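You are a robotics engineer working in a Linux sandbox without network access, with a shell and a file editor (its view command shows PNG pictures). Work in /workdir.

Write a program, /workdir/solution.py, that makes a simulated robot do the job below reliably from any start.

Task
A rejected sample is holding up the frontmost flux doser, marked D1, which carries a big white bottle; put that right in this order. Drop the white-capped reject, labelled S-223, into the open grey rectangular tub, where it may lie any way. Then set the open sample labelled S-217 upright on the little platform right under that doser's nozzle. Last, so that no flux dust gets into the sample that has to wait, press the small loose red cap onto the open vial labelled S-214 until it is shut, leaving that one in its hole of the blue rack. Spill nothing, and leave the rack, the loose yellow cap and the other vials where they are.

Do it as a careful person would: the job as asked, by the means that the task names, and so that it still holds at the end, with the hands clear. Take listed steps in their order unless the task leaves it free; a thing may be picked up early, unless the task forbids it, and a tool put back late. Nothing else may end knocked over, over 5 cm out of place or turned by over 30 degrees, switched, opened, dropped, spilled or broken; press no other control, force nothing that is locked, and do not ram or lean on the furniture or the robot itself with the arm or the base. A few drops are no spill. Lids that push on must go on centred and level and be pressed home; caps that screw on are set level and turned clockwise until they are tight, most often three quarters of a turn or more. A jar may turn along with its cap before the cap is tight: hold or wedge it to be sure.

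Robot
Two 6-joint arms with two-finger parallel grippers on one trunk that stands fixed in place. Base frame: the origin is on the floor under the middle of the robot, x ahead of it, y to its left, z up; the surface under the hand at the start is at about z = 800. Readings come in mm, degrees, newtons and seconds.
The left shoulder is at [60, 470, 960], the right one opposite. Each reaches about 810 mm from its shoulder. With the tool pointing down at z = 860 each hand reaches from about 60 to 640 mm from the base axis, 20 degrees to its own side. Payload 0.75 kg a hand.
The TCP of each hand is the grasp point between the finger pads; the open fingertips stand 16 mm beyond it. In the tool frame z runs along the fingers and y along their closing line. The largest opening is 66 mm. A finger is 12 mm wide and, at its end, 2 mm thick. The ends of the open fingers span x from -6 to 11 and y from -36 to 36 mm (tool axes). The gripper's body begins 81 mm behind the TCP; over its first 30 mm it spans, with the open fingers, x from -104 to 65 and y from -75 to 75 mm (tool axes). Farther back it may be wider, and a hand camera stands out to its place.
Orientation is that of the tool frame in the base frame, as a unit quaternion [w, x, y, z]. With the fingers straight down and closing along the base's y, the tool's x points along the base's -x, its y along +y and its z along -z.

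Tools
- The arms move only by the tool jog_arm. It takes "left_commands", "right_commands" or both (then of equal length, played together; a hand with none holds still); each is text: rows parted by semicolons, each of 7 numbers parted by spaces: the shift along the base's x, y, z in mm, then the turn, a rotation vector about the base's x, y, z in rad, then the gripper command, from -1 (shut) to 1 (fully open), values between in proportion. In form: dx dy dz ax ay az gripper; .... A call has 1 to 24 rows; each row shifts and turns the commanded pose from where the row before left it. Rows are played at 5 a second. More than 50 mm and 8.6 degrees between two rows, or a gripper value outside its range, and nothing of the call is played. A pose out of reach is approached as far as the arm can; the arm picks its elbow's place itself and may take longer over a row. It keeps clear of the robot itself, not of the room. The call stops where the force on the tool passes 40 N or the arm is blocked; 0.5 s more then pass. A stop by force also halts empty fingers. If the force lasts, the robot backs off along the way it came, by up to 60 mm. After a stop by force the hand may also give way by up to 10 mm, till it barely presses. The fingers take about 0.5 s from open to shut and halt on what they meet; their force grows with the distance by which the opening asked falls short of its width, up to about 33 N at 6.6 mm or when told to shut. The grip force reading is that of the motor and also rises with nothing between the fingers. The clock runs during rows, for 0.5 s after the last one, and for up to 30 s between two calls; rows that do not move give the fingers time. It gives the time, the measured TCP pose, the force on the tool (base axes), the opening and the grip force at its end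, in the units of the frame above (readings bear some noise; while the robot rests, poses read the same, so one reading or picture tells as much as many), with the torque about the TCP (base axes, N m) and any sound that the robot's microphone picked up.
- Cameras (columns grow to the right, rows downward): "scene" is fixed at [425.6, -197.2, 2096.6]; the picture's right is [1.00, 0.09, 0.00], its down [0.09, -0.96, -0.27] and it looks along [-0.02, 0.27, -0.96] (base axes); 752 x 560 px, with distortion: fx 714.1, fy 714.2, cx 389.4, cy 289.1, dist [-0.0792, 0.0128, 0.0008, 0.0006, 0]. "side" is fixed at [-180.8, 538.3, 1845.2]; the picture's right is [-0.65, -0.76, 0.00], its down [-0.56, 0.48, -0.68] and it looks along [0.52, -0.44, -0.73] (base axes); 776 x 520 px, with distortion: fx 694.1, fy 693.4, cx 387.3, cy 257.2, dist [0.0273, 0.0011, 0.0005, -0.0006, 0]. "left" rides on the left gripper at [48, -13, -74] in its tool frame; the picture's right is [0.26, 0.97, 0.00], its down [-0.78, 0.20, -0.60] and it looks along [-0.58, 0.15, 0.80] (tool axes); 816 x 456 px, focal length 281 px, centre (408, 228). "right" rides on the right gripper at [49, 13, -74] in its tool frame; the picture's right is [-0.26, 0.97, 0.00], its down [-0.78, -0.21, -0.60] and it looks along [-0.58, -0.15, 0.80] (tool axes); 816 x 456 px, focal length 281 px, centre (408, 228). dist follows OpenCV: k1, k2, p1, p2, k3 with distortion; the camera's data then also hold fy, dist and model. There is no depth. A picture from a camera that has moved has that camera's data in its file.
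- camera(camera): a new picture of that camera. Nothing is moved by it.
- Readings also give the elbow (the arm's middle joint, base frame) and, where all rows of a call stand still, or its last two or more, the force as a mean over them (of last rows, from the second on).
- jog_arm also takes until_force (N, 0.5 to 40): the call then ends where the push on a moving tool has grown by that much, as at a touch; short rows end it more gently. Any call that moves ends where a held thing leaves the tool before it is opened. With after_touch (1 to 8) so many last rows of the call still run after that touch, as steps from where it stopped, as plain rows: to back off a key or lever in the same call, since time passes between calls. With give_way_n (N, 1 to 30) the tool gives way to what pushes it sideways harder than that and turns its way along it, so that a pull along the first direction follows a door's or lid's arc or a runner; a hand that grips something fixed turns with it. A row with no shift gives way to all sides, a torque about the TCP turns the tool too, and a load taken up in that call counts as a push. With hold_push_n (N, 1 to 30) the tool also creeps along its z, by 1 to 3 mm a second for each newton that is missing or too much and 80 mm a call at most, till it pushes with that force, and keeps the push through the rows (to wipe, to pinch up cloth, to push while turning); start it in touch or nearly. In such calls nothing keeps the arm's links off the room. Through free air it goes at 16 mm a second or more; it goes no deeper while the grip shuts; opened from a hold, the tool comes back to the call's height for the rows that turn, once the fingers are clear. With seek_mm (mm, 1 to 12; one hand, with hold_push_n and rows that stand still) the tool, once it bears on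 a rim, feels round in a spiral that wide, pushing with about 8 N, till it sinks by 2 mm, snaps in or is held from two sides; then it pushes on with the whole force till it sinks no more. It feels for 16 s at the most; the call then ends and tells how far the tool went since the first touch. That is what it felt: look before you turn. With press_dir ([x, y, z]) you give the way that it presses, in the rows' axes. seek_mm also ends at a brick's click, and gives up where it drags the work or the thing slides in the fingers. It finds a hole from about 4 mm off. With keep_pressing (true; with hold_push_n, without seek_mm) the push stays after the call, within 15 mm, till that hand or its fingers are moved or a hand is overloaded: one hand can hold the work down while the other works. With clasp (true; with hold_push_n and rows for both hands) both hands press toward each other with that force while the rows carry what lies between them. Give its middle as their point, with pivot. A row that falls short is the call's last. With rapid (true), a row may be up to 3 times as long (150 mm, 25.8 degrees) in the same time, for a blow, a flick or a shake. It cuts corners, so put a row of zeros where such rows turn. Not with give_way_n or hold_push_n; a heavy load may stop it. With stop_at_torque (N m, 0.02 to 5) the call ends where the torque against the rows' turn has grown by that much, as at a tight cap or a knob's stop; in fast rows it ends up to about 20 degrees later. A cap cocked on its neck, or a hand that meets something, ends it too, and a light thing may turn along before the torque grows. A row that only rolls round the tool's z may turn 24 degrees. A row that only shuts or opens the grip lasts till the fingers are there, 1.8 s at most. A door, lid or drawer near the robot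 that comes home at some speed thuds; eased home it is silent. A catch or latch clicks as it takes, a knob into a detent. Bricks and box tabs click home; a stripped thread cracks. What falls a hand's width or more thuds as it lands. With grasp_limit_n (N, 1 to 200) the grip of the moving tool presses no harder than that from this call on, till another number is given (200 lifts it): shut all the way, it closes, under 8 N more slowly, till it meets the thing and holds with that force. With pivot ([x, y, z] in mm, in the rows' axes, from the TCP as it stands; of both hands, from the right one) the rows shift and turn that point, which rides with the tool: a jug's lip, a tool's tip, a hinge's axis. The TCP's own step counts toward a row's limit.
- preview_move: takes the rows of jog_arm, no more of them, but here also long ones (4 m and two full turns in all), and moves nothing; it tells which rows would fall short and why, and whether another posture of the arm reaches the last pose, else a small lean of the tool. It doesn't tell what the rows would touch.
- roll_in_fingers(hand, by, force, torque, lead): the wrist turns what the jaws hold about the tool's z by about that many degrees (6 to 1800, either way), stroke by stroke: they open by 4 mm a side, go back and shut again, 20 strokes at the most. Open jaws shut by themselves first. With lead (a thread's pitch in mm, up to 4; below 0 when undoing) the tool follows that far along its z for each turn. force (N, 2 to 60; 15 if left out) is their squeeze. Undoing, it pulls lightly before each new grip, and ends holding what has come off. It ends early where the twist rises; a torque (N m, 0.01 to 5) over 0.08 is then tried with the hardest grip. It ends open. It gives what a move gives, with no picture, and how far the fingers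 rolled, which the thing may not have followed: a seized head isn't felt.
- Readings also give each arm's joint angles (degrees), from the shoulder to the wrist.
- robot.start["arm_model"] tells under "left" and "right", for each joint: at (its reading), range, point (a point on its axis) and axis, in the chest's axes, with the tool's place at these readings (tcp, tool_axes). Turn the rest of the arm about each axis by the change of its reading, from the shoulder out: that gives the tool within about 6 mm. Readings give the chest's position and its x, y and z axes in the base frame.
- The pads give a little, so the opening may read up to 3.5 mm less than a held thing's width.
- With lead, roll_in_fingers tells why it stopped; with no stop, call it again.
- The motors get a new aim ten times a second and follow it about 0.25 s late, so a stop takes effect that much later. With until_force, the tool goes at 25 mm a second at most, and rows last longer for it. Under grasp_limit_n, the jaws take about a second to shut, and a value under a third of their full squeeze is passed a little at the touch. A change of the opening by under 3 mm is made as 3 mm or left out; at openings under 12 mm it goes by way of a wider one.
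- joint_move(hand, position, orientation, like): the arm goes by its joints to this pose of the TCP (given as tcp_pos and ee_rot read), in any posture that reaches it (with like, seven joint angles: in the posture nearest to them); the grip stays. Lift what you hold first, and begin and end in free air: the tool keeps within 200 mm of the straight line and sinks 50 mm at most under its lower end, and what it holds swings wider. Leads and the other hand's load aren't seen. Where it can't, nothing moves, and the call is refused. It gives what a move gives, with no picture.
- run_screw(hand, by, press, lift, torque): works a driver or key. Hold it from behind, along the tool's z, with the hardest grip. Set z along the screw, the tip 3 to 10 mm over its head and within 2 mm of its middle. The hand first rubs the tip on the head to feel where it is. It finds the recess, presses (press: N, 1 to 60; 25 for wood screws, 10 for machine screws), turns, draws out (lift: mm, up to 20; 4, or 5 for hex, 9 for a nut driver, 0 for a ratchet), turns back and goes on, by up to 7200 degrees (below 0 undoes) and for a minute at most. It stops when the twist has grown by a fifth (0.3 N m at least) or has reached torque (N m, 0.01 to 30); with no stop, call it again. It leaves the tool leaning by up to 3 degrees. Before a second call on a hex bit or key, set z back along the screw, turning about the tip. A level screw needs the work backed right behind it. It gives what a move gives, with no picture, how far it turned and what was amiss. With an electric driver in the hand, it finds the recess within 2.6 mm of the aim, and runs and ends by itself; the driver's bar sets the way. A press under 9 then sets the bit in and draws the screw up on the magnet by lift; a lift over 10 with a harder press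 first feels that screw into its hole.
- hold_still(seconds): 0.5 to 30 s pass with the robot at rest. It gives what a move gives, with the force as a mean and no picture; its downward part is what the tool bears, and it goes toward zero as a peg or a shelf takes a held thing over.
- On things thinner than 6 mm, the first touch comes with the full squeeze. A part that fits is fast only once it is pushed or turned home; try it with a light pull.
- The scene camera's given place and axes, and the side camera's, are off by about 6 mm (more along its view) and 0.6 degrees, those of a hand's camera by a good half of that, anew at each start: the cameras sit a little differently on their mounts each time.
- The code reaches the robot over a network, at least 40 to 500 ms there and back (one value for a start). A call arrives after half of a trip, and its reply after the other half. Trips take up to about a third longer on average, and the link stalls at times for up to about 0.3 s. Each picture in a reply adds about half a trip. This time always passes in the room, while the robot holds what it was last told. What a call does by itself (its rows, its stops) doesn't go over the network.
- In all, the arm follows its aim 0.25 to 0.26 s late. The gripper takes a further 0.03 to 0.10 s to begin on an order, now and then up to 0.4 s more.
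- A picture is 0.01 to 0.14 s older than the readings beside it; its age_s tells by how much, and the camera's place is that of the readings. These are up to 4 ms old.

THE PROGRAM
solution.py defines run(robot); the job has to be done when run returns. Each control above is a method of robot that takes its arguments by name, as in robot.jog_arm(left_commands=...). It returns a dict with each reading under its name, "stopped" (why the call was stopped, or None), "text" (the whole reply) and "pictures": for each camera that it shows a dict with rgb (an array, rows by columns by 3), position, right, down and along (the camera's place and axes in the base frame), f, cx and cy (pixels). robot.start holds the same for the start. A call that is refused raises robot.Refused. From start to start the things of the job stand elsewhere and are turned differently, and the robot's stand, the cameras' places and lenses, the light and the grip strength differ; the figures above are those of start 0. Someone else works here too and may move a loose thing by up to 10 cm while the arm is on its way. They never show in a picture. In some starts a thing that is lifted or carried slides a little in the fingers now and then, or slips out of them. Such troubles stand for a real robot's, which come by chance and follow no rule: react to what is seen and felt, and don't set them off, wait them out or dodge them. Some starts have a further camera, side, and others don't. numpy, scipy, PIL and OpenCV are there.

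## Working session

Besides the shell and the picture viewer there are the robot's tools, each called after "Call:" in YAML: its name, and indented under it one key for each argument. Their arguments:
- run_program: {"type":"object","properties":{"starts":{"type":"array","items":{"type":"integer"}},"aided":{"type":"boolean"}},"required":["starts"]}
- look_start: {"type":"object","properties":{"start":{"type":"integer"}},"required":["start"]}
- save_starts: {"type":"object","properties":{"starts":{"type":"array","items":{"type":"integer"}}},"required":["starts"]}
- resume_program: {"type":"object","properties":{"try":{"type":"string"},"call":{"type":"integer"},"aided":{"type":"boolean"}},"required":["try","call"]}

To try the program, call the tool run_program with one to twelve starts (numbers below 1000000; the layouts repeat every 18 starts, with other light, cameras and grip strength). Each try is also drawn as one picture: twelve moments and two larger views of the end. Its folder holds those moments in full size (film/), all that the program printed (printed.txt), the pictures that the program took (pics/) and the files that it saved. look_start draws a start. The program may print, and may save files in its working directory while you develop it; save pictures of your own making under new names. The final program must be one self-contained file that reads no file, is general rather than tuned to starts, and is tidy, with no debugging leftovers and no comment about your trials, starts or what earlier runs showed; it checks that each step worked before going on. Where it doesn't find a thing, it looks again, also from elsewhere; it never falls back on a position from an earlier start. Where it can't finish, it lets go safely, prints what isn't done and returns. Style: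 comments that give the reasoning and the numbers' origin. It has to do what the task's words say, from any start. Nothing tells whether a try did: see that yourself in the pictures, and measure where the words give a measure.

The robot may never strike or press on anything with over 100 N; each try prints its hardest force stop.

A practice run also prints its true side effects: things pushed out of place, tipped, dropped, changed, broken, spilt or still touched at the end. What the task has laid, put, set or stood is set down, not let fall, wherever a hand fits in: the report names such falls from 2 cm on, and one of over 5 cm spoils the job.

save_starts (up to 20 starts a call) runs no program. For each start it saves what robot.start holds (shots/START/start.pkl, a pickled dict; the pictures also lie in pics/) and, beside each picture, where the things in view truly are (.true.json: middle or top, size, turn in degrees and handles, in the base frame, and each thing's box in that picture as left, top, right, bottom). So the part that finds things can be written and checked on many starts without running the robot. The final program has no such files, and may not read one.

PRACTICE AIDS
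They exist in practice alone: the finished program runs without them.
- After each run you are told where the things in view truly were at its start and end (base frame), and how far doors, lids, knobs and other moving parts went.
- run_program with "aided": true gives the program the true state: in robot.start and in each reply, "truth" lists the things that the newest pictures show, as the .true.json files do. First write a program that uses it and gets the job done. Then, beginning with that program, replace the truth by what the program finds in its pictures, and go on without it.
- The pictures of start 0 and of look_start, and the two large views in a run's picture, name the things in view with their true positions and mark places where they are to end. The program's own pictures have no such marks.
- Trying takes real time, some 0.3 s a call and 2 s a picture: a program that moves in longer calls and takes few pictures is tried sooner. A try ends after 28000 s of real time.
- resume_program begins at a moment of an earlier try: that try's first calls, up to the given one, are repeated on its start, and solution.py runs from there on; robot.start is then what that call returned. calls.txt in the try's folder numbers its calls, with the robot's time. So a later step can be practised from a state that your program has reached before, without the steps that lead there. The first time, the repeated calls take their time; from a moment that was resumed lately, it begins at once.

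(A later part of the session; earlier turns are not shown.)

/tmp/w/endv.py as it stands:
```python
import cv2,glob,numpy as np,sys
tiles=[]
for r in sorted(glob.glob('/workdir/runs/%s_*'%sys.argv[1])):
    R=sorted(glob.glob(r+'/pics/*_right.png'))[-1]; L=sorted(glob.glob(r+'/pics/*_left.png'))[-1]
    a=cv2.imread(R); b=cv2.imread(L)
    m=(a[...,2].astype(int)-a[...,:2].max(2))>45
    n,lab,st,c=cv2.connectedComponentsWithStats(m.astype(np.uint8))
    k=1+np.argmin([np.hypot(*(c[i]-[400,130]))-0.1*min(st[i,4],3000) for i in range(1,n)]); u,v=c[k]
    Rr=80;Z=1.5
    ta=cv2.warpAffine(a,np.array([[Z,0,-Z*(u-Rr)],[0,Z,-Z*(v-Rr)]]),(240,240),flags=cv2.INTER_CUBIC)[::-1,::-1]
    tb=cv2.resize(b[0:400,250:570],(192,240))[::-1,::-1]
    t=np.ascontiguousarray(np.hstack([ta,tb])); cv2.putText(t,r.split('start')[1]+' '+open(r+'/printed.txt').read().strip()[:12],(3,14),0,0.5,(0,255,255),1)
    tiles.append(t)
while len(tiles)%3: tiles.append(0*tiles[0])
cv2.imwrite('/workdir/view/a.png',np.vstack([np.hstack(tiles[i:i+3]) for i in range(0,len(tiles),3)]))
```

Call:
run_program:
  starts: [709010,710011,711012,712013,713014,714015,715016,716017,717018]

```text
start 709010: the program ran to its end; ended at 197 s after 103 calls; force stops 0; side effects: none; picture: runs/076_start709010/film.png
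truly, at the start (base frame, mm): rejected sample vial middle [706.0, 320.0, 1026.0], turned -90.0 degrees; reject tub middle [267.0, 64.0, 856.0], turned 127.0 degrees; sample vial middle [430.0, 193.0, 831.0], turned -99.0 degrees; first doser stand top [706.0, 320.0, 995.0], turned -90.0 degrees; sample vial middle [471.0, -172.0, 835.0], turned -90.0 degrees; front mixer cup middle [481.0, 433.0, 1206.0], turned to 0.0 degrees (shut 0.0, open 360.0); front mixer clamp middle [471.0, 434.0, 1268.0], turned to 0.0 degrees (shut 0.0, open 155.0); jar lid middle [485.0, -475.0, 859.0], turned -90.0 degrees; jar lid middle [485.0, -390.0, 859.0], turned -90.0 degrees; limestone jar middle [485.0, -475.0, 831.0], turned -90.0 degrees; iron ore jar middle [485.0, -390.0, 831.0], turned -90.0 degrees; vial cap middle [350.0, -300.0, 804.0], turned -90.0 degrees; vial cap middle [471.0, -256.0, 865.0], turned -90.0 degrees; reset switch middle [521.0, 278.0, 860.0], turned to 60.0 degrees (shut 0.0, open 60.0); dosed sample vial middle [471.0, -256.0, 835.0], turned -90.0 degrees; sponge middle [500.0, -650.0, 816.0]
truly, at the end (base frame, mm): rejected sample vial middle [267.0, 64.0, 835.0], turned -138.0 degrees; reject tub middle [267.0, 64.0, 856.0], turned 127.0 degrees; sample vial middle [706.0, 319.0, 1026.0], turned -84.0 degrees; first doser stand top [706.0, 320.0, 995.0], turned -90.0 degrees; sample vial middle [471.0, -172.0, 835.0], turned -81.0 degrees; front mixer cup middle [481.0, 433.0, 1206.0], turned to 0.0 degrees (shut 0.0, open 360.0); front mixer clamp middle [471.0, 434.0, 1268.0], turned to 0.0 degrees (shut 0.0, open 155.0); jar lid middle [485.0, -475.0, 859.0], turned -90.0 degrees; jar lid middle [485.0, -390.0, 859.0], turned -90.0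 degrees; vial cap middle [350.0, -300.0, 804.0], turned -90.0 degrees; limestone jar middle [485.0, -475.0, 831.0], turned -90.0 degrees; iron ore jar middle [485.0, -390.0, 831.0], turned -90.0 degrees
truly, parts that move: front mixer cup turns from 0 (shut) to 360 (open) degrees: 0 at the start, 0 to 0 on the way, 0 at the end; front mixer clamp turns from 0 (shut) to 155 (open) degrees: 0 at the start, 0 to 0 on the way, 0 at the end; reset switch turns from 0 (shut) to 60 (open) degrees: 60 at the start, 60 to 60 on the way, 60 at the end; main switch turns from 0 (shut) to 90 (open) degrees: 90 at the start, 90 to 90 on the way, 90 at the end; extraction switch turns from 0 (shut) to 60 (open) degrees: 60 at the start, 60 to 60 on the way, 60 at the end; doser dial turns from 0 (shut) to 135 (open) degrees: 0 at the start, 0 to 0 on the way, 0 at the end; grams dial turns from 0 (shut) to 100 (open) degrees: 0 at the start, 0 to 0 on the way, 0 at the end; dose button slides from 0 (shut) to 4 (open) mm: -0 at the start, -0 to -0 on the way, -0 at the end
Done.

start 710011: the program ran to its end; ended at 290 s after 138 calls; force stops 0; side effects: none; picture: runs/076_start710011/film.png
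truly, at the start (base frame, mm): rejected sample vial middle [706.0, 420.0, 1026.0], turned -90.0 degrees; reject tub middle [363.0, 189.0, 856.0], turned -55.0 degrees; sample vial middle [464.0, 293.0, 831.0], turned 20.0 degrees; first doser stand top [706.0, 420.0, 995.0], turned -90.0 degrees; sample vial middle [562.0, -72.0, 835.0], turned -90.0 degrees; front clamp shoe middle [471.0, 553.0, 1273.0], slid to -0.0 (shut 0.0, open 4.0); front mixer clamp middle [471.0, 534.0, 1268.0], turned to 0.0 degrees (shut 0.0, open 155.0); front mixer cup middle [481.0, 533.0, 1206.0], turned to 0.0 degrees (shut 0.0, open 360.0); jar lid middle [576.0, -375.0, 859.0], turned -90.0 degrees; limestone jar middle [576.0, -375.0, 831.0], turned -90.0 degrees; jar lid middle [576.0, -290.0, 859.0], turned -90.0 degrees; vial cap middle [350.0, -200.0, 804.0], turned -90.0 degrees
truly, at the end (base frame, mm): rejected sample vial middle [362.0, 187.0, 835.0], turned -121.0 degrees; reject tub middle [363.0, 189.0, 856.0], turned -55.0 degrees; sample vial middle [705.0, 421.0, 1026.0], turned 145.0 degrees; first doser stand top [706.0, 420.0, 995.0], turned -90.0 degrees; sample vial middle [564.0, -71.0, 835.0], turned -91.0 degrees; front mixer cup middle [481.0, 533.0, 1206.0], turned to 0.0 degrees (shut 0.0, open 360.0); front mixer clamp middle [471.0, 534.0, 1268.0], turned to 0.0 degrees (shut 0.0, open 155.0); front clamp shoe middle [471.0, 553.0, 1273.0], slid to -0.0 (shut 0.0, open 4.0)
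truly, parts that move: front clamp shoe slides from 0 (shut) to 4 (open) mm: -0 at the start, -0 to -0 on the way, -0 at the end; front mixer clamp turns from 0 (shut) to 155 (open) degrees: 0 at the start, 0 to 0 on the way, 0 at the end; front mixer cup turns from 0 (shut) to 360 (open) degrees: 0 at the start, 0 to 0 on the way, 0 at the end; reset switch turns from 0 (shut) to 60 (open) degrees: 60 at the start, 60 to 60 on the way, 60 at the end; main switch turns from 0 (shut) to 90 (open) degrees: 90 at the start, 90 to 90 on the way, 90 at the end; extraction switch turns from 0 (shut) to 60 (open) degrees: 60 at the start, 60 to 60 on the way, 60 at the end; doser dial turns from 0 (shut) to 135 (open) degrees: 0 at the start, 0 to 0 on the way, 0 at the end; grams dial turns from 0 (shut) to 100 (open) degrees: 0 at the start, 0 to 0 on the way, 0 at the end
Done.

start 711012: the program ran to its end; ended at 238 s after 104 calls; force stops 0; side effects: none; picture: runs/076_start711012/film.png
truly, at the start (base frame, mm): rejected sample vial middle [706.0, 320.0, 1026.0], turned -90.0 degrees; reject tub middle [235.0, 190.0, 856.0], turned -91.0 degrees; sample vial middle [350.0, 179.0, 831.0], turned -144.0 degrees; first doser stand top [706.0, 320.0, 995.0], turned -90.0 degrees; sample vial middle [419.0, -172.0, 835.0], turned -90.0 degrees; jar lid middle [433.0, -475.0, 859.0], turned -90.0 degrees; front mixer clamp middle [471.0, 434.0, 1268.0], turned to 0.0 degrees (shut 0.0, open 155.0); front mixer cup middle [481.0, 433.0, 1206.0], turned to 0.0 degrees (shut 0.0, open 360.0); jar lid middle [433.0, -390.0, 859.0], turned -90.0 degrees; limestone jar middle [433.0, -475.0, 831.0], turned -90.0 degrees; iron ore jar middle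 [433.0, -390.0, 831.0], turned -90.0 degrees; vial cap middle [419.0, -256.0, 865.0], turned -90.0 degrees; vial cap middle [350.0, -300.0, 804.0], turned -90.0 degrees; dosed sample vial middle [419.0, -256.0, 835.0], turned -90.0 degrees; sample spoon middle [468.0, -565.0, 807.0], turned 0.0 degrees; sponge middle [448.0, -650.0, 816.0]
truly, at the end (base frame, mm): rejected sample vial middle [234.0, 190.0, 838.0], turned -99.0 degrees; reject tub middle [235.0, 190.0, 856.0], turned -91.0 degrees; sample vial middle [707.0, 320.0, 1026.0], turned -26.0 degrees; first doser stand top [706.0, 320.0, 995.0], turned -90.0 degrees; sample vial middle [419.0, -171.0, 835.0], turned -90.0 degrees; front mixer cup middle [481.0, 433.0, 1206.0], turned to 0.0 degrees (shut 0.0, open 360.0); front mixer clamp middle [471.0, 434.0, 1268.0], turned to 0.0 degrees (shut 0.0, open 155.0); jar lid middle [433.0, -475.0, 859.0], turned -90.0 degrees; jar lid middle [433.0, -390.0, 859.0], turned -90.0 degrees; limestone jar middle [433.0, -475.0, 831.0], turned -90.0 degrees; iron ore jar middle [433.0, -390.0, 831.0], turned -90.0 degrees; vial cap middle [350.0, -300.0, 804.0], turned -90.0 degrees; vial cap middle [221.0, 189.0, 865.0], turned -99.0 degrees; vial cap middle [419.0, -256.0, 865.0], turned -90.0 degrees; sponge middle [448.0, -650.0, 816.0]; sample spoon middle [468.0, -565.0, 807.0], turned 0.0 degrees
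truly, parts that move: front mixer clamp turns from 0 (shut) to 155 (open) degrees: 0 at the start, 0 to 0 on the way, 0 at the end; front mixer cup turns from 0 (shut) to 360 (open) degrees: 0 at the start, 0 to 0 on the way, 0 at the end; main switch turns from 0 (shut) to 90 (open) degrees: 90 at the start, 90 to 90 on the way, 90 at the end; reset switch turns from 0 (shut) to 60 (open) degrees: 60 at the start, 60 to 60 on the way, 60 at the end; extraction switch turns from 0 (shut) to 60 (open) degrees: 60 at the start, 60 to 60 on the way, 60 at the end; doser dial turns from 0 (shut) to 135 (open) degrees: 0 at the start, 0 to 0 on the way, 0 at the end; grams dial turns from 0 (shut) to 100 (open) degrees: 0 at the start, 0 to 0 on the way, 0 at the end; dose button slides from 0 (shut) to 4 (open) mm: -0 at the start, -0 to -0 on the way, -0 at the end
Done.

start 712013: the program ran to its end; ended at 250 s after 114 calls; force stops 0; side effects: none; picture: runs/076_start712013/film.png
truly, at the start (base frame, mm): rejected sample vial middle [706.0, 320.0, 1026.0], turned -90.0 degrees; reject tub middle [391.0, 117.0, 856.0], turned 144.0 degrees; sample vial middle [311.0, 208.0, 831.0], turned -127.0 degrees; first doser stand top [706.0, 320.0, 995.0], turned -90.0 degrees; sample vial middle [413.0, -172.0, 835.0], turned -90.0 degrees; jar lid middle [427.0, -475.0, 859.0], turned -90.0 degrees; front clamp shoe middle [471.0, 453.0, 1273.0], slid to -0.0 (shut 0.0, open 4.0); jar lid middle [427.0, -390.0, 859.0], turned -90.0 degrees; front mixer clamp middle [471.0, 434.0, 1268.0], turned to 0.0 degrees (shut 0.0, open 155.0); front mixer cup middle [481.0, 433.0, 1206.0], turned to 0.0 degrees (shut 0.0, open 360.0); limestone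 jar middle [427.0, -475.0, 831.0], turned -90.0 degrees; iron ore jar middle [427.0, -390.0, 831.0], turned -90.0 degrees; vial cap middle [413.0, -256.0, 865.0], turned -90.0 degrees; vial cap middle [350.0, -300.0, 804.0], turned -90.0 degrees; dosed sample vial middle [413.0, -256.0, 835.0], turned -90.0 degrees; sample spoon middle [462.0, -565.0, 807.0], turned 0.0 degrees
truly, at the end (base frame, mm): rejected sample vial middle [396.0, 117.0, 835.0], turned -119.0 degrees; reject tub middle [391.0, 117.0, 856.0], turned 144.0 degrees; sample vial middle [706.0, 321.0, 1026.0], turned -134.0 degrees; first doser stand top [706.0, 320.0, 995.0], turned -90.0 degrees; sample vial middle [414.0, -172.0, 835.0], turned -95.0 degrees; front mixer cup middle [481.0, 433.0, 1206.0], turned to 0.0 degrees (shut 0.0, open 360.0); front clamp shoe middle [471.0, 453.0, 1273.0], slid to -0.0 (shut 0.0, open 4.0); front mixer clamp middle [471.0, 434.0, 1268.0], turned to 0.0 degrees (shut 0.0, open 155.0); jar lid middle [427.0, -475.0, 859.0], turned -90.0 degrees; jar lid middle [427.0, -390.0, 859.0], turned -90.0 degrees; limestone jar middle [427.0, -475.0, 831.0], turned -90.0 degrees; iron ore jar middle [427.0, -390.0, 831.0], turned -90.0 degrees; vial cap middle [350.0, -300.0, 804.0], turned -90.0 degrees; sponge middle [442.0, -650.0, 816.0]; vial cap middle [413.0, -256.0, 865.0], turned -90.0 degrees; sample spoon middle [462.0, -565.0, 807.0], turned 0.0 degrees
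truly, parts that move: front clamp shoe slides from 0 (shut) to 4 (open) mm: -0 at the start, -0 to -0 on the way, -0 at the end; front mixer clamp turns from 0 (shut) to 155 (open) degrees: 0 at the start, 0 to 0 on the way, 0 at the end; front mixer cup turns from 0 (shut) to 360 (open) degrees: 0 at the start, 0 to 0 on the way, 0 at the end; reset switch turns from 0 (shut) to 60 (open) degrees: 60 at the start, 60 to 60 on the way, 60 at the end; main switch turns from 0 (shut) to 90 (open) degrees: 90 at the start, 90 to 90 on the way, 90 at the end; extraction switch turns from 0 (shut) to 60 (open) degrees: 60 at the start, 60 to 60 on the way, 60 at the end; doser dial turns from 0 (shut) to 135 (open) degrees: 0 at the start, 0 to 0 on the way, 0 at the end; grams dial turns from 0 (shut) to 100 (open) degrees: 0 at the start, 0 to 0 on the way, 0 at the end
Done.

start 713014: the program ran to its end; ended at 212 s after 104 calls; force stops 0; side effects: none; picture: runs/076_start713014/film.png
truly, at the start (base frame, mm): rejected sample vial middle [756.0, 320.0, 1026.0], turned -90.0 degrees; reject tub middle [458.0, 22.0, 856.0], turned 104.0 degrees; sample vial middle [331.0, 57.0, 831.0], turned -24.0 degrees; first doser stand top [756.0, 320.0, 995.0], turned -90.0 degrees; sample vial middle [512.0, -172.0, 835.0], turned -90.0 degrees; front mixer cup middle [532.0, 433.0, 1206.0], turned to 0.0 degrees (shut 0.0, open 360.0); front mixer clamp middle [521.0, 434.0, 1268.0], turned to 0.0 degrees (shut 0.0, open 155.0); front clamp shoe middle [521.0, 453.0, 1273.0], slid to -0.0 (shut 0.0, open 4.0); jar lid middle [526.0, -475.0, 859.0], turned -90.0 degrees; jar lid middle [526.0, -390.0, 859.0], turned -90.0 degrees; limestone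 jar middle [526.0, -475.0, 831.0], turned -90.0 degrees; vial cap middle [400.0, -300.0, 804.0], turned -90.0 degrees; iron ore jar middle [526.0, -390.0, 831.0], turned -90.0 degrees; vial cap middle [512.0, -256.0, 865.0], turned -90.0 degrees; dosed sample vial middle [512.0, -256.0, 835.0], turned -90.0 degrees; reset switch middle [571.0, 278.0, 860.0], turned to 60.0 degrees (shut 0.0, open 60.0)
truly, at the end (base frame, mm): rejected sample vial middle [460.0, 21.0, 835.0], turned 174.0 degrees; reject tub middle [458.0, 22.0, 856.0], turned 104.0 degrees; sample vial middle [755.0, 323.0, 1026.0], turned 19.0 degrees; first doser stand top [756.0, 320.0, 995.0], turned -90.0 degrees; sample vial middle [512.0, -171.0, 835.0], turned -92.0 degrees; front mixer cup middle [532.0, 433.0, 1206.0], turned to 0.0 degrees (shut 0.0, open 360.0); front clamp shoe middle [521.0, 453.0, 1273.0], slid to -0.0 (shut 0.0, open 4.0); front mixer clamp middle [521.0, 434.0, 1268.0], turned to 0.0 degrees (shut 0.0, open 155.0); jar lid middle [526.0, -475.0, 859.0], turned -90.0 degrees; vial cap middle [400.0, -300.0, 804.0], turned -90.0 degrees; jar lid middle [526.0, -390.0, 859.0], turned -90.0 degrees; limestone jar middle [526.0, -475.0, 831.0], turned -90.0 degrees
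truly, parts that move: front mixer cup turns from 0 (shut) to 360 (open) degrees: 0 at the start, 0 to 0 on the way, 0 at the end; front mixer clamp turns from 0 (shut) to 155 (open) degrees: 0 at the start, 0 to 0 on the way, 0 at the end; front clamp shoe slides from 0 (shut) to 4 (open) mm: -0 at the start, -0 to -0 on the way, -0 at the end; reset switch turns from 0 (shut) to 60 (open) degrees: 60 at the start, 60 to 60 on the way, 60 at the end; main switch turns from 0 (shut) to 90 (open) degrees: 90 at the start, 90 to 90 on the way, 90 at the end; extraction switch turns from 0 (shut) to 60 (open) degrees: 60 at the start, 60 to 60 on the way, 60 at the end; doser dial turns from 0 (shut) to 135 (open) degrees: 0 at the start, 0 to 0 on the way, 0 at the end; grams dial turns from 0 (shut) to 100 (open) degrees: 0 at the start, 0 to 0 on the way, 0 at the end
Done.

start 714015: the program ran to its end; ended at 223 s after 107 calls; force stops 0; side effects: none; picture: runs/076_start714015/film.png
truly, at the start (base frame, mm): rejected sample vial middle [706.0, 320.0, 1026.0], turned -90.0 degrees; reject tub middle [381.0, 31.0, 856.0], turned 42.0 degrees; sample vial middle [294.0, 177.0, 831.0], turned -43.0 degrees; first doser stand top [706.0, 320.0, 995.0], turned -90.0 degrees; sample vial middle [423.0, -172.0, 835.0], turned -90.0 degrees; front mixer cup middle [481.0, 433.0, 1206.0], turned to 0.0 degrees (shut 0.0, open 360.0); front mixer clamp middle [471.0, 434.0, 1268.0], turned to 0.0 degrees (shut 0.0, open 155.0); front clamp shoe middle [471.0, 453.0, 1273.0], slid to -0.0 (shut 0.0, open 4.0); jar lid middle [437.0, -475.0, 859.0], turned -90.0 degrees; jar lid middle [437.0, -390.0, 859.0], turned -90.0 degrees; limestone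 jar middle [437.0, -475.0, 831.0], turned -90.0 degrees; iron ore jar middle [437.0, -390.0, 831.0], turned -90.0 degrees; vial cap middle [423.0, -256.0, 865.0], turned -90.0 degrees; vial cap middle [350.0, -300.0, 804.0], turned -90.0 degrees; dosed sample vial middle [423.0, -256.0, 835.0], turned -90.0 degrees; sample spoon middle [472.0, -565.0, 807.0], turned 0.0 degrees
truly, at the end (base frame, mm): rejected sample vial middle [389.0, 26.0, 835.0], turned 166.0 degrees; reject tub middle [381.0, 31.0, 856.0], turned 42.0 degrees; sample vial middle [705.0, 320.0, 1026.0], turned 88.0 degrees; first doser stand top [706.0, 320.0, 995.0], turned -90.0 degrees; sample vial middle [423.0, -172.0, 835.0], turned -90.0 degrees; front mixer cup middle [481.0, 433.0, 1206.0], turned to 0.0 degrees (shut 0.0, open 360.0); front clamp shoe middle [471.0, 453.0, 1273.0], slid to -0.0 (shut 0.0, open 4.0); front mixer clamp middle [471.0, 434.0, 1268.0], turned to 0.0 degrees (shut 0.0, open 155.0); jar lid middle [437.0, -475.0, 859.0], turned -90.0 degrees; jar lid middle [437.0, -390.0, 859.0], turned -90.0 degrees; limestone jar middle [437.0, -475.0, 831.0], turned -90.0 degrees; iron ore jar middle [437.0, -390.0, 831.0], turned -90.0 degrees; vial cap middle [350.0, -300.0, 804.0], turned -90.0 degrees; vial cap middle [423.0, -256.0, 865.0], turned -90.0 degrees; sponge middle [452.0, -650.0, 816.0]; sample spoon middle [472.0, -565.0, 807.0], turned 0.0 degrees
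truly, parts that move: front mixer cup turns from 0 (shut) to 360 (open) degrees: 0 at the start, 0 to 0 on the way, 0 at the end; front mixer clamp turns from 0 (shut) to 155 (open) degrees: 0 at the start, 0 to 0 on the way, 0 at the end; front clamp shoe slides from 0 (shut) to 4 (open) mm: -0 at the start, -0 to -0 on the way, -0 at the end; main switch turns from 0 (shut) to 90 (open) degrees: 90 at the start, 90 to 90 on the way, 90 at the end; extraction switch turns from 0 (shut) to 60 (open) degrees: 60 at the start, 60 to 60 on the way, 60 at the end; reset switch turns from 0 (shut) to 60 (open) degrees: 60 at the start, 60 to 60 on the way, 60 at the end; doser dial turns from 0 (shut) to 135 (open) degrees: 0 at the start, 0 to 0 on the way, 0 at the end; grams dial turns from 0 (shut) to 100 (open) degrees: 0 at the start, 0 to 0 on the way, 0 at the end
Done.

start 715016: the program ran to its end; ended at 225 s after 108 calls; force stops 0; side effects: none; picture: runs/076_start715016/film.png
truly, at the start (base frame, mm): rejected sample vial middle [756.0, 470.0, 1026.0], turned -90.0 degrees; reject tub middle [424.0, 351.0, 856.0], turned 29.0 degrees; sample vial middle [428.0, 266.0, 831.0], turned -106.0 degrees; first doser stand top [756.0, 470.0, 995.0], turned -90.0 degrees; sample vial middle [470.0, -22.0, 835.0], turned -90.0 degrees; front clamp shoe middle [521.0, 603.0, 1273.0], slid to -0.0 (shut 0.0, open 4.0); front mixer clamp middle [521.0, 584.0, 1268.0], turned to 0.0 degrees (shut 0.0, open 155.0); jar lid middle [484.0, -325.0, 859.0], turned -90.0 degrees; front mixer cup middle [531.0, 583.0, 1206.0], turned to 0.0 degrees (shut 0.0, open 360.0); sponge middle [499.0, -500.0, 816.0]; limestone jar middle [484.0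, -325.0, 831.0], turned -90.0 degrees; jar lid middle [484.0, -240.0, 859.0], turned -90.0 degrees; sample spoon middle [519.0, -415.0, 807.0], turned 0.0 degrees; iron ore jar middle [484.0, -240.0, 831.0], turned -90.0 degrees
truly, at the end (base frame, mm): rejected sample vial middle [423.0, 351.0, 835.0], turned -80.0 degrees; reject tub middle [424.0, 351.0, 856.0], turned 29.0 degrees; sample vial middle [758.0, 470.0, 1026.0], turned -178.0 degrees; first doser stand top [756.0, 470.0, 995.0], turned -90.0 degrees; sample vial middle [471.0, -21.0, 835.0], turned -90.0 degrees; front mixer cup middle [531.0, 583.0, 1206.0], turned to 0.0 degrees (shut 0.0, open 360.0); front mixer clamp middle [521.0, 584.0, 1268.0], turned to 0.0 degrees (shut 0.0, open 155.0); front clamp shoe middle [521.0, 603.0, 1273.0], slid to -0.0 (shut 0.0, open 4.0); vial cap middle [423.0, 351.0, 865.0], turned -80.0 degrees; jar lid middle [484.0, -325.0, 859.0], turned -90.0 degrees; sponge middle [499.0, -500.0, 816.0]; limestone jar middle [484.0, -325.0, 831.0], turned -90.0 degrees
truly, parts that move: front clamp shoe slides from 0 (shut) to 4 (open) mm: -0 at the start, -0 to -0 on the way, -0 at the end; front mixer clamp turns from 0 (shut) to 155 (open) degrees: 0 at the start, 0 to 0 on the way, 0 at the end; front mixer cup turns from 0 (shut) to 360 (open) degrees: 0 at the start, 0 to 0 on the way, 0 at the end; main switch turns from 0 (shut) to 90 (open) degrees: 90 at the start, 90 to 90 on the way, 90 at the end; extraction switch turns from 0 (shut) to 60 (open) degrees: 60 at the start, 60 to 60 on the way, 60 at the end; reset switch turns from 0 (shut) to 60 (open) degrees: 60 at the start, 60 to 60 on the way, 60 at the end; doser dial turns from 0 (shut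) to 135 (open) degrees: 0 at the start, 0 to 0 on the way, 0 at the end; grams dial turns from 0 (shut) to 100 (open) degrees: 0 at the start, 0 to 0 on the way, 0 at the end
Done.

start 716017: the program ran to its end; ended at 221 s after 108 calls; force stops 0; side effects: none; picture: runs/076_start716017/film.png
truly, at the start (base frame, mm): rejected sample vial middle [706.0, 220.0, 1026.0], turned -90.0 degrees; reject tub middle [356.0, -14.0, 856.0], turned -173.0 degrees; sample vial middle [419.0, 105.0, 831.0], turned -120.0 degrees; first doser stand top [706.0, 220.0, 995.0], turned -90.0 degrees; sample vial middle [557.0, -272.0, 835.0], turned -90.0 degrees; front mixer cup middle [481.0, 333.0, 1206.0], turned to 0.0 degrees (shut 0.0, open 360.0); front clamp shoe middle [471.0, 353.0, 1273.0], slid to -0.0 (shut 0.0, open 4.0); front mixer clamp middle [471.0, 334.0, 1268.0], turned to 0.0 degrees (shut 0.0, open 155.0); vial cap middle [350.0, -400.0, 804.0], turned -90.0 degrees; jar lid middle [571.0, -490.0, 859.0], turned -90.0 degrees; vial cap middle [557.0, -356.0, 865.0], turned -90.0 degrees; jar lid middle [571.0, -575.0, 859.0], turned -90.0 degrees; iron ore jar middle [571.0, -490.0, 831.0], turned -90.0 degrees; dosed sample vial middle [557.0, -356.0, 835.0], turned -90.0 degrees; limestone jar middle [571.0, -575.0, 831.0], turned -90.0 degrees
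truly, at the end (base frame, mm): rejected sample vial middle [356.0, -16.0, 821.0], turned 133.0 degrees; reject tub middle [356.0, -14.0, 856.0], turned -172.0 degrees; sample vial middle [704.0, 218.0, 1026.0], turned -85.0 degrees; first doser stand top [706.0, 220.0, 995.0], turned -90.0 degrees; sample vial middle [559.0, -272.0, 835.0], turned -91.0 degrees; front mixer cup middle [481.0, 333.0, 1206.0], turned to 0.0 degrees (shut 0.0, open 360.0); front clamp shoe middle [471.0, 353.0, 1273.0], slid to -0.0 (shut 0.0, open 4.0); front mixer clamp middle [471.0, 334.0, 1268.0], turned to 0.0 degrees (shut 0.0, open 155.0); vial cap middle [350.0, -400.0, 804.0], turned -90.0 degrees
truly, parts that move: front mixer cup turns from 0 (shut) to 360 (open) degrees: 0 at the start, 0 to 0 on the way, 0 at the end; front clamp shoe slides from 0 (shut) to 4 (open) mm: -0 at the start, -0 to -0 on the way, -0 at the end; front mixer clamp turns from 0 (shut) to 155 (open) degrees: 0 at the start, 0 to 0 on the way, 0 at the end; reset switch turns from 0 (shut) to 60 (open) degrees: 60 at the start, 60 to 60 on the way, 60 at the end; extraction switch turns from 0 (shut) to 60 (open) degrees: 60 at the start, 60 to 60 on the way, 60 at the end; main switch turns from 0 (shut) to 90 (open) degrees: 90 at the start, 90 to 90 on the way, 90 at the end; doser dial turns from 0 (shut) to 135 (open) degrees: 0 at the start, 0 to 0 on the way, 0 at the end; grams dial turns from 0 (shut) to 100 (open) degrees: 0 at the start, 0 to 0 on the way, 0 at the end
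Done.

start 717018: the program ran to its end; ended at 209 s after 102 calls; force stops 0; side effects: none; picture: runs/076_start717018/film.png
truly, at the start (base frame, mm): rejected sample vial middle [706.0, 320.0, 1026.0], turned -90.0 degrees; reject tub middle [413.0, 68.0, 856.0], turned 31.0 degrees; sample vial middle [323.0, 181.0, 831.0], turned 127.0 degrees; first doser stand top [706.0, 320.0, 995.0], turned -90.0 degrees; sample vial middle [430.0, -172.0, 835.0], turned -90.0 degrees; front mixer cup middle [481.0, 433.0, 1206.0], turned to 0.0 degrees (shut 0.0, open 360.0); front mixer clamp middle [471.0, 434.0, 1268.0], turned to 0.0 degrees (shut 0.0, open 155.0); jar lid middle [444.0, -475.0, 859.0], turned -90.0 degrees; jar lid middle [444.0, -390.0, 859.0], turned -90.0 degrees; limestone jar middle [444.0, -475.0, 831.0], turned -90.0 degrees; iron ore jar middle [444.0, -390.0, 831.0], turned -90.0 degrees; vial cap middle [430.0, -256.0, 865.0], turned -90.0 degrees; vial cap middle [350.0, -300.0, 804.0], turned -90.0 degrees; dosed sample vial middle [430.0, -256.0, 835.0], turned -90.0 degrees; sample spoon middle [479.0, -565.0, 807.0], turned 0.0 degrees; reset switch middle [521.0, 278.0, 860.0], turned to 60.0 degrees (shut 0.0, open 60.0)
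truly, at the end (base frame, mm): rejected sample vial middle [420.0, 56.0, 835.0], turned 180.0 degrees; reject tub middle [413.0, 68.0, 856.0], turned 31.0 degrees; sample vial middle [707.0, 321.0, 1026.0], turned 121.0 degrees; first doser stand top [706.0, 320.0, 995.0], turned -90.0 degrees; sample vial middle [432.0, -172.0, 835.0], turned -91.0 degrees; front mixer cup middle [481.0, 433.0, 1206.0], turned to 0.0 degrees (shut 0.0, open 360.0); front mixer clamp middle [471.0, 434.0, 1268.0], turned to 0.0 degrees (shut 0.0, open 155.0); jar lid middle [444.0, -475.0, 859.0], turned -90.0 degrees; jar lid middle [444.0, -390.0, 859.0], turned -90.0 degrees; limestone jar middle [444.0, -475.0, 831.0], turned -90.0 degrees; iron ore jar middle [444.0, -390.0, 831.0], turned -90.0 degrees; vial cap middle [350.0, -300.0, 804.0], turned -90.0 degrees; vial cap middle [430.0, -256.0, 865.0], turned -90.0 degrees; sponge middle [459.0, -650.0, 816.0]; dosed sample vial middle [430.0, -256.0, 835.0], turned -90.0 degrees; sample spoon middle [479.0, -565.0, 807.0], turned 0.0 degrees
truly, parts that move: front mixer cup turns from 0 (shut) to 360 (open) degrees: 0 at the start, 0 to 0 on the way, 0 at the end; front mixer clamp turns from 0 (shut) to 155 (open) degrees: 0 at the start, 0 to 0 on the way, 0 at the end; reset switch turns from 0 (shut) to 60 (open) degrees: 60 at the start, 60 to 60 on the way, 60 at the end; main switch turns from 0 (shut) to 90 (open) degrees: 90 at the start, 90 to 90 on the way, 90 at the end; extraction switch turns from 0 (shut) to 60 (open) degrees: 60 at the start, 60 to 60 on the way, 60 at the end; doser dial turns from 0 (shut) to 135 (open) degrees: 0 at the start, 0 to 0 on the way, 0 at the end; grams dial turns from 0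 (shut) to 100 (open) degrees: 0 at the start, 0 to 0 on the way, 0 at the end; dose button slides from 0 (shut) to 4 (open) mm: -0 at the start, -0 to -0 on the way, -0 at the end
Done.
```

```bash
cd /workdir && python3 /tmp/w/endv.py 075 && cp view/a.png view/b.png && python3 /tmp/w/endv.py 076; for r in runs/07[56]_*; do echo -n "${r#*start}: snaps $(grep -ci snap $r/calls.txt) calls $(wc -l < $r/calls.txt); "; done; echo; head -5 runs/076_start709010/calls.txt | cut -c1-200
```

```text
700001: snaps 0 calls 110; 701002: snaps 0 calls 107; 702003: snaps 0 calls 138; 703004: snaps 0 calls 121; 704005: snaps 0 calls 125; 705006: snaps 0 calls 108; 706007: snaps 0 calls 105; 707008: snaps 0 calls 110; 708009: snaps 0 calls 142; 709010: snaps 0 calls 103; 710011: snaps 0 calls 138; 711012: snaps 0 calls 104; 712013: snaps 0 calls 114; 713014: snaps 0 calls 104; 714015: snaps 0 calls 107; 715016: snaps 0 calls 108; 716017: snaps 0 calls 108; 717018: snaps 0 calls 102; 
1 1.1 s joint_move
2 1.9 s joint_move
3 4.5 s jog_arm
4 6.5 s jog_arm
5 8.9 s jog_arm
```

View /workdir/view/b.png

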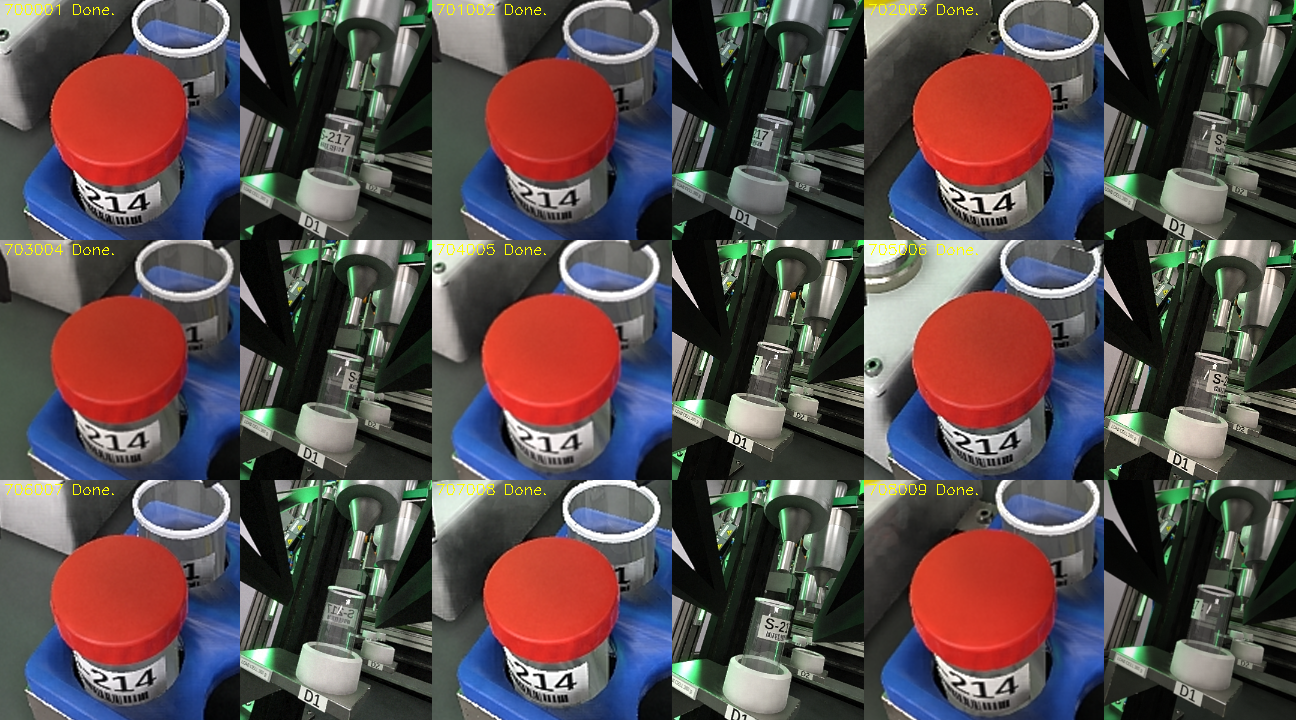

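View /workdir/view/a.png

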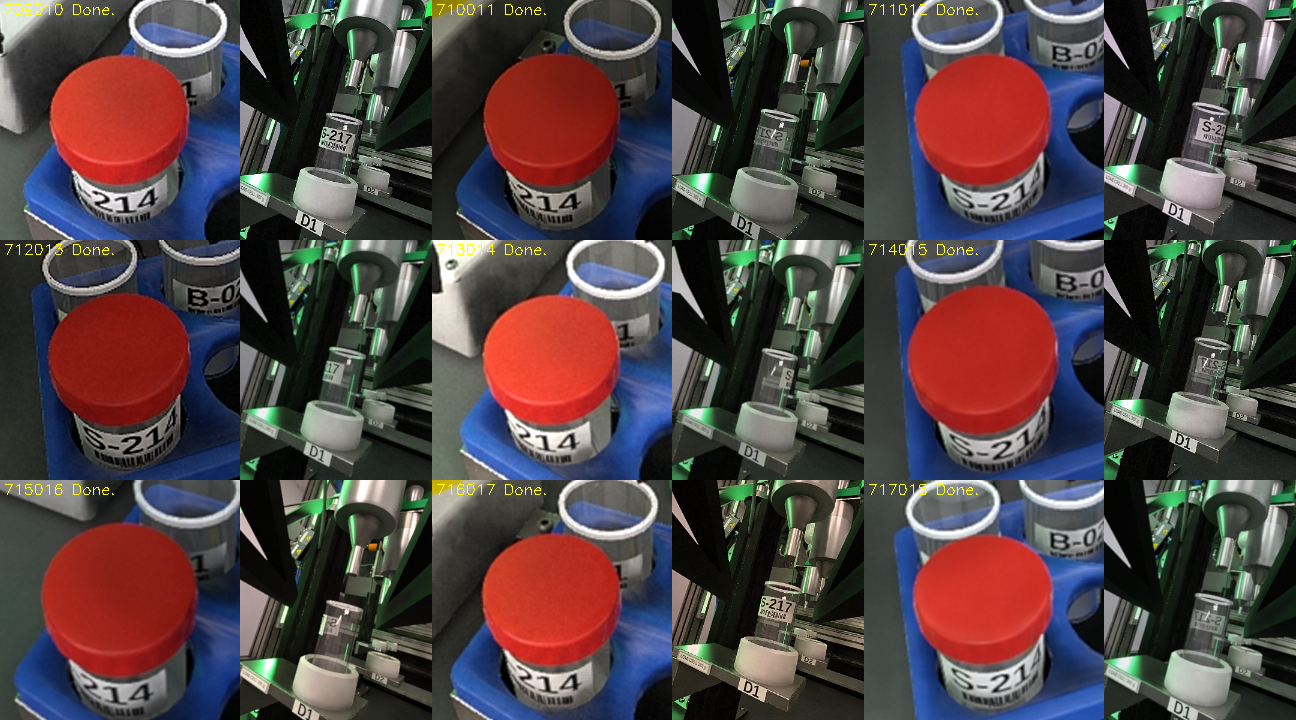

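```bash
cd /workdir && for r in runs/07[56]_*; do echo "${r#*start}: $(ls $r/pics | grep png | grep -v '^000' | sed 's/.*_//; s/.png//' | cut -c1-2 | sed 's/sc/S/; s/si/s/; s/le/L/; s/ri/R/' | tr -d '\n')"; done
cat > /tmp/w/seq.py <<'EOF'
import cv2,glob,numpy as np,sys
rows=[]
for s in sys.argv[1:]:
    r=glob.glob('/workdir/runs/07[5-9]_start%s'%s)[0]
    F=[f for f in sorted(glob.glob(r+'/pics/*_right.png')) if '/000_' not in f][1:]
    T=[]
    for f in F:
        t=np.ascontiguousarray(cv2.resize(cv2.imread(f)[60:400,270:570],(120,136))[::-1,::-1]); cv2.putText(t,s[:3]+':'+f.split('/')[-1][:3],(2,11),0,0.4,(0,255,255),1); T.append(t)
    while len(T)%12: T.append(0*T[0])
    rows+=[np.hstack(T[i:i+12]) for i in range(0,len(T),12)]
cv2.imwrite('/workdir/view/a.png',np.vstack(rows))
EOF
python3 /tmp/w/seq.py 702003 708009 703004 710011
```

```text
700001: SLLLLLLSSSLLLLLLLLSRRRRRRRRRRRR
701002: SLLLLLSSSLLLLLLLLSRRRRRRRRRRR
702003: SLLLLLLSSSLLLLLLLSRRRRRRRRRSRRRRRRRRRR
703004: SLLLLLLLSSLSSSLLLLLLLSRRRRRRRRRRRR
704005: SLLLLLSSSLLLSLLLLLLLSRRRRRRRRRRR
705006: SLLLLLSSSLLLLLLLSRRRRRRRRRRRR
706007: SLLLLLSSSLLLLLLLSRRRRRRRRRRR
707008: SLLLLLSSSLLLLLLLLSRRRRRRRRRRRR
708009: SLLLLLLSSSLLLLLLLSRRRRRRSRRRRRRRRRRRR
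709010: SLLLLLSSSLLLLLLLSRRRRRRRRRRRR
710011: SLLLLLSSSLLLSLLLLLLLLLLLLLLSRRRRRRRRRRRRR
711012: SLLLLLSSSLLLLLLLSRRRRRRRRRRR
712013: SLLLLLSSLSSSLLLLLLLSRRRRRRRRRRR
713014: SLLLLLSSSLLLLLLLSRRRRRRRRRRR
714015: SLLLLLSSSLLLLLLLLSRRRRRRRRRRR
715016: SLLLLLSSSLLLLLLLSRRRRRRRRRRR
716017: SLLLLLLSSSLLLLLLLSRRRRRRRRRRRRR
717018: SLLLLLSSSLLLLLLLSRRRRRRRRRRR
```

View /workdir/view/a.png

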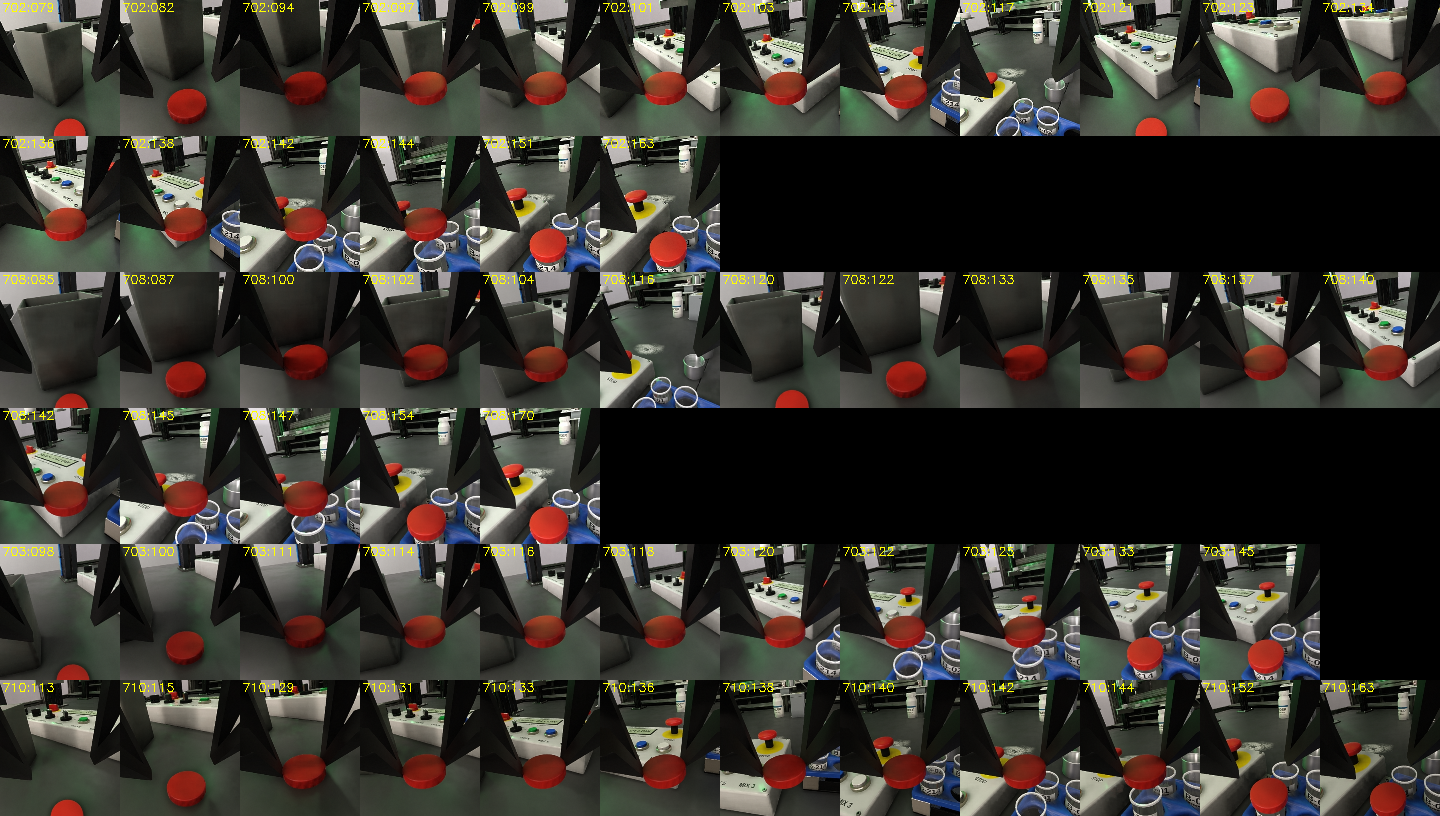

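```bash
cd /workdir && cat > /tmp/w/seql.py <<'EOF'
import cv2,glob,numpy as np,sys
r=glob.glob('/workdir/runs/0*_start%s'%sys.argv[1])[-1]
F=[f for f in sorted(glob.glob(r+'/pics/*_left.png')) if '/000_' not in f][int(sys.argv[2]):]
T=[]
for f in F:
    t=np.ascontiguousarray(cv2.resize(cv2.imread(f)[0:456,260:560],(200,304))[::-1,::-1]); t=((t/255.)**0.7*255).astype(np.uint8); cv2.putText(t,f.split('/')[-1][:3],(2,13),0,0.5,(0,255,255),1); T.append(t)
while len(T)%7: T.append(0*T[0])
cv2.imwrite('/workdir/view/a.png',np.vstack([np.hstack(T[i:i+7]) for i in range(0,len(T),7)]))
EOF
python3 /tmp/w/seql.py 710011 8; sed -n 55,90p runs/076_start710011/calls.txt | tr '\n' ';'
```

```text
55 134.7 s jog_arm;56 137.0 s jog_arm;57 137.4 s camera;58 140.2 s jog_arm;59 140.5 s camera;60 143.7 s jog_arm;61 143.9 s camera;62 147.7 s jog_arm;63 147.9 s camera;64 150.7 s jog_arm;65 150.9 s camera;66 154.3 s jog_arm;67 154.5 s camera;68 158.1 s jog_arm;69 158.3 s camera;70 161.8 s jog_arm;71 162.0 s camera;72 165.5 s jog_arm;73 165.8 s camera;74 169.1 s jog_arm;75 169.4 s camera;76 173.4 s jog_arm;77 173.6 s camera;78 175.2 s jog_arm;79 177.0 s jog_arm;80 180.3 s jog_arm;81 180.6 s camera;82 186.7 s jog_arm;83 188.1 s jog_arm;84 188.3 s camera;85 191.4 s jog_arm;86 197.0 s jog_arm;87 197.3 s camera;88 199.9 s jog_arm;89 204.3 s jog_arm;90 204.6 s camera;
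```

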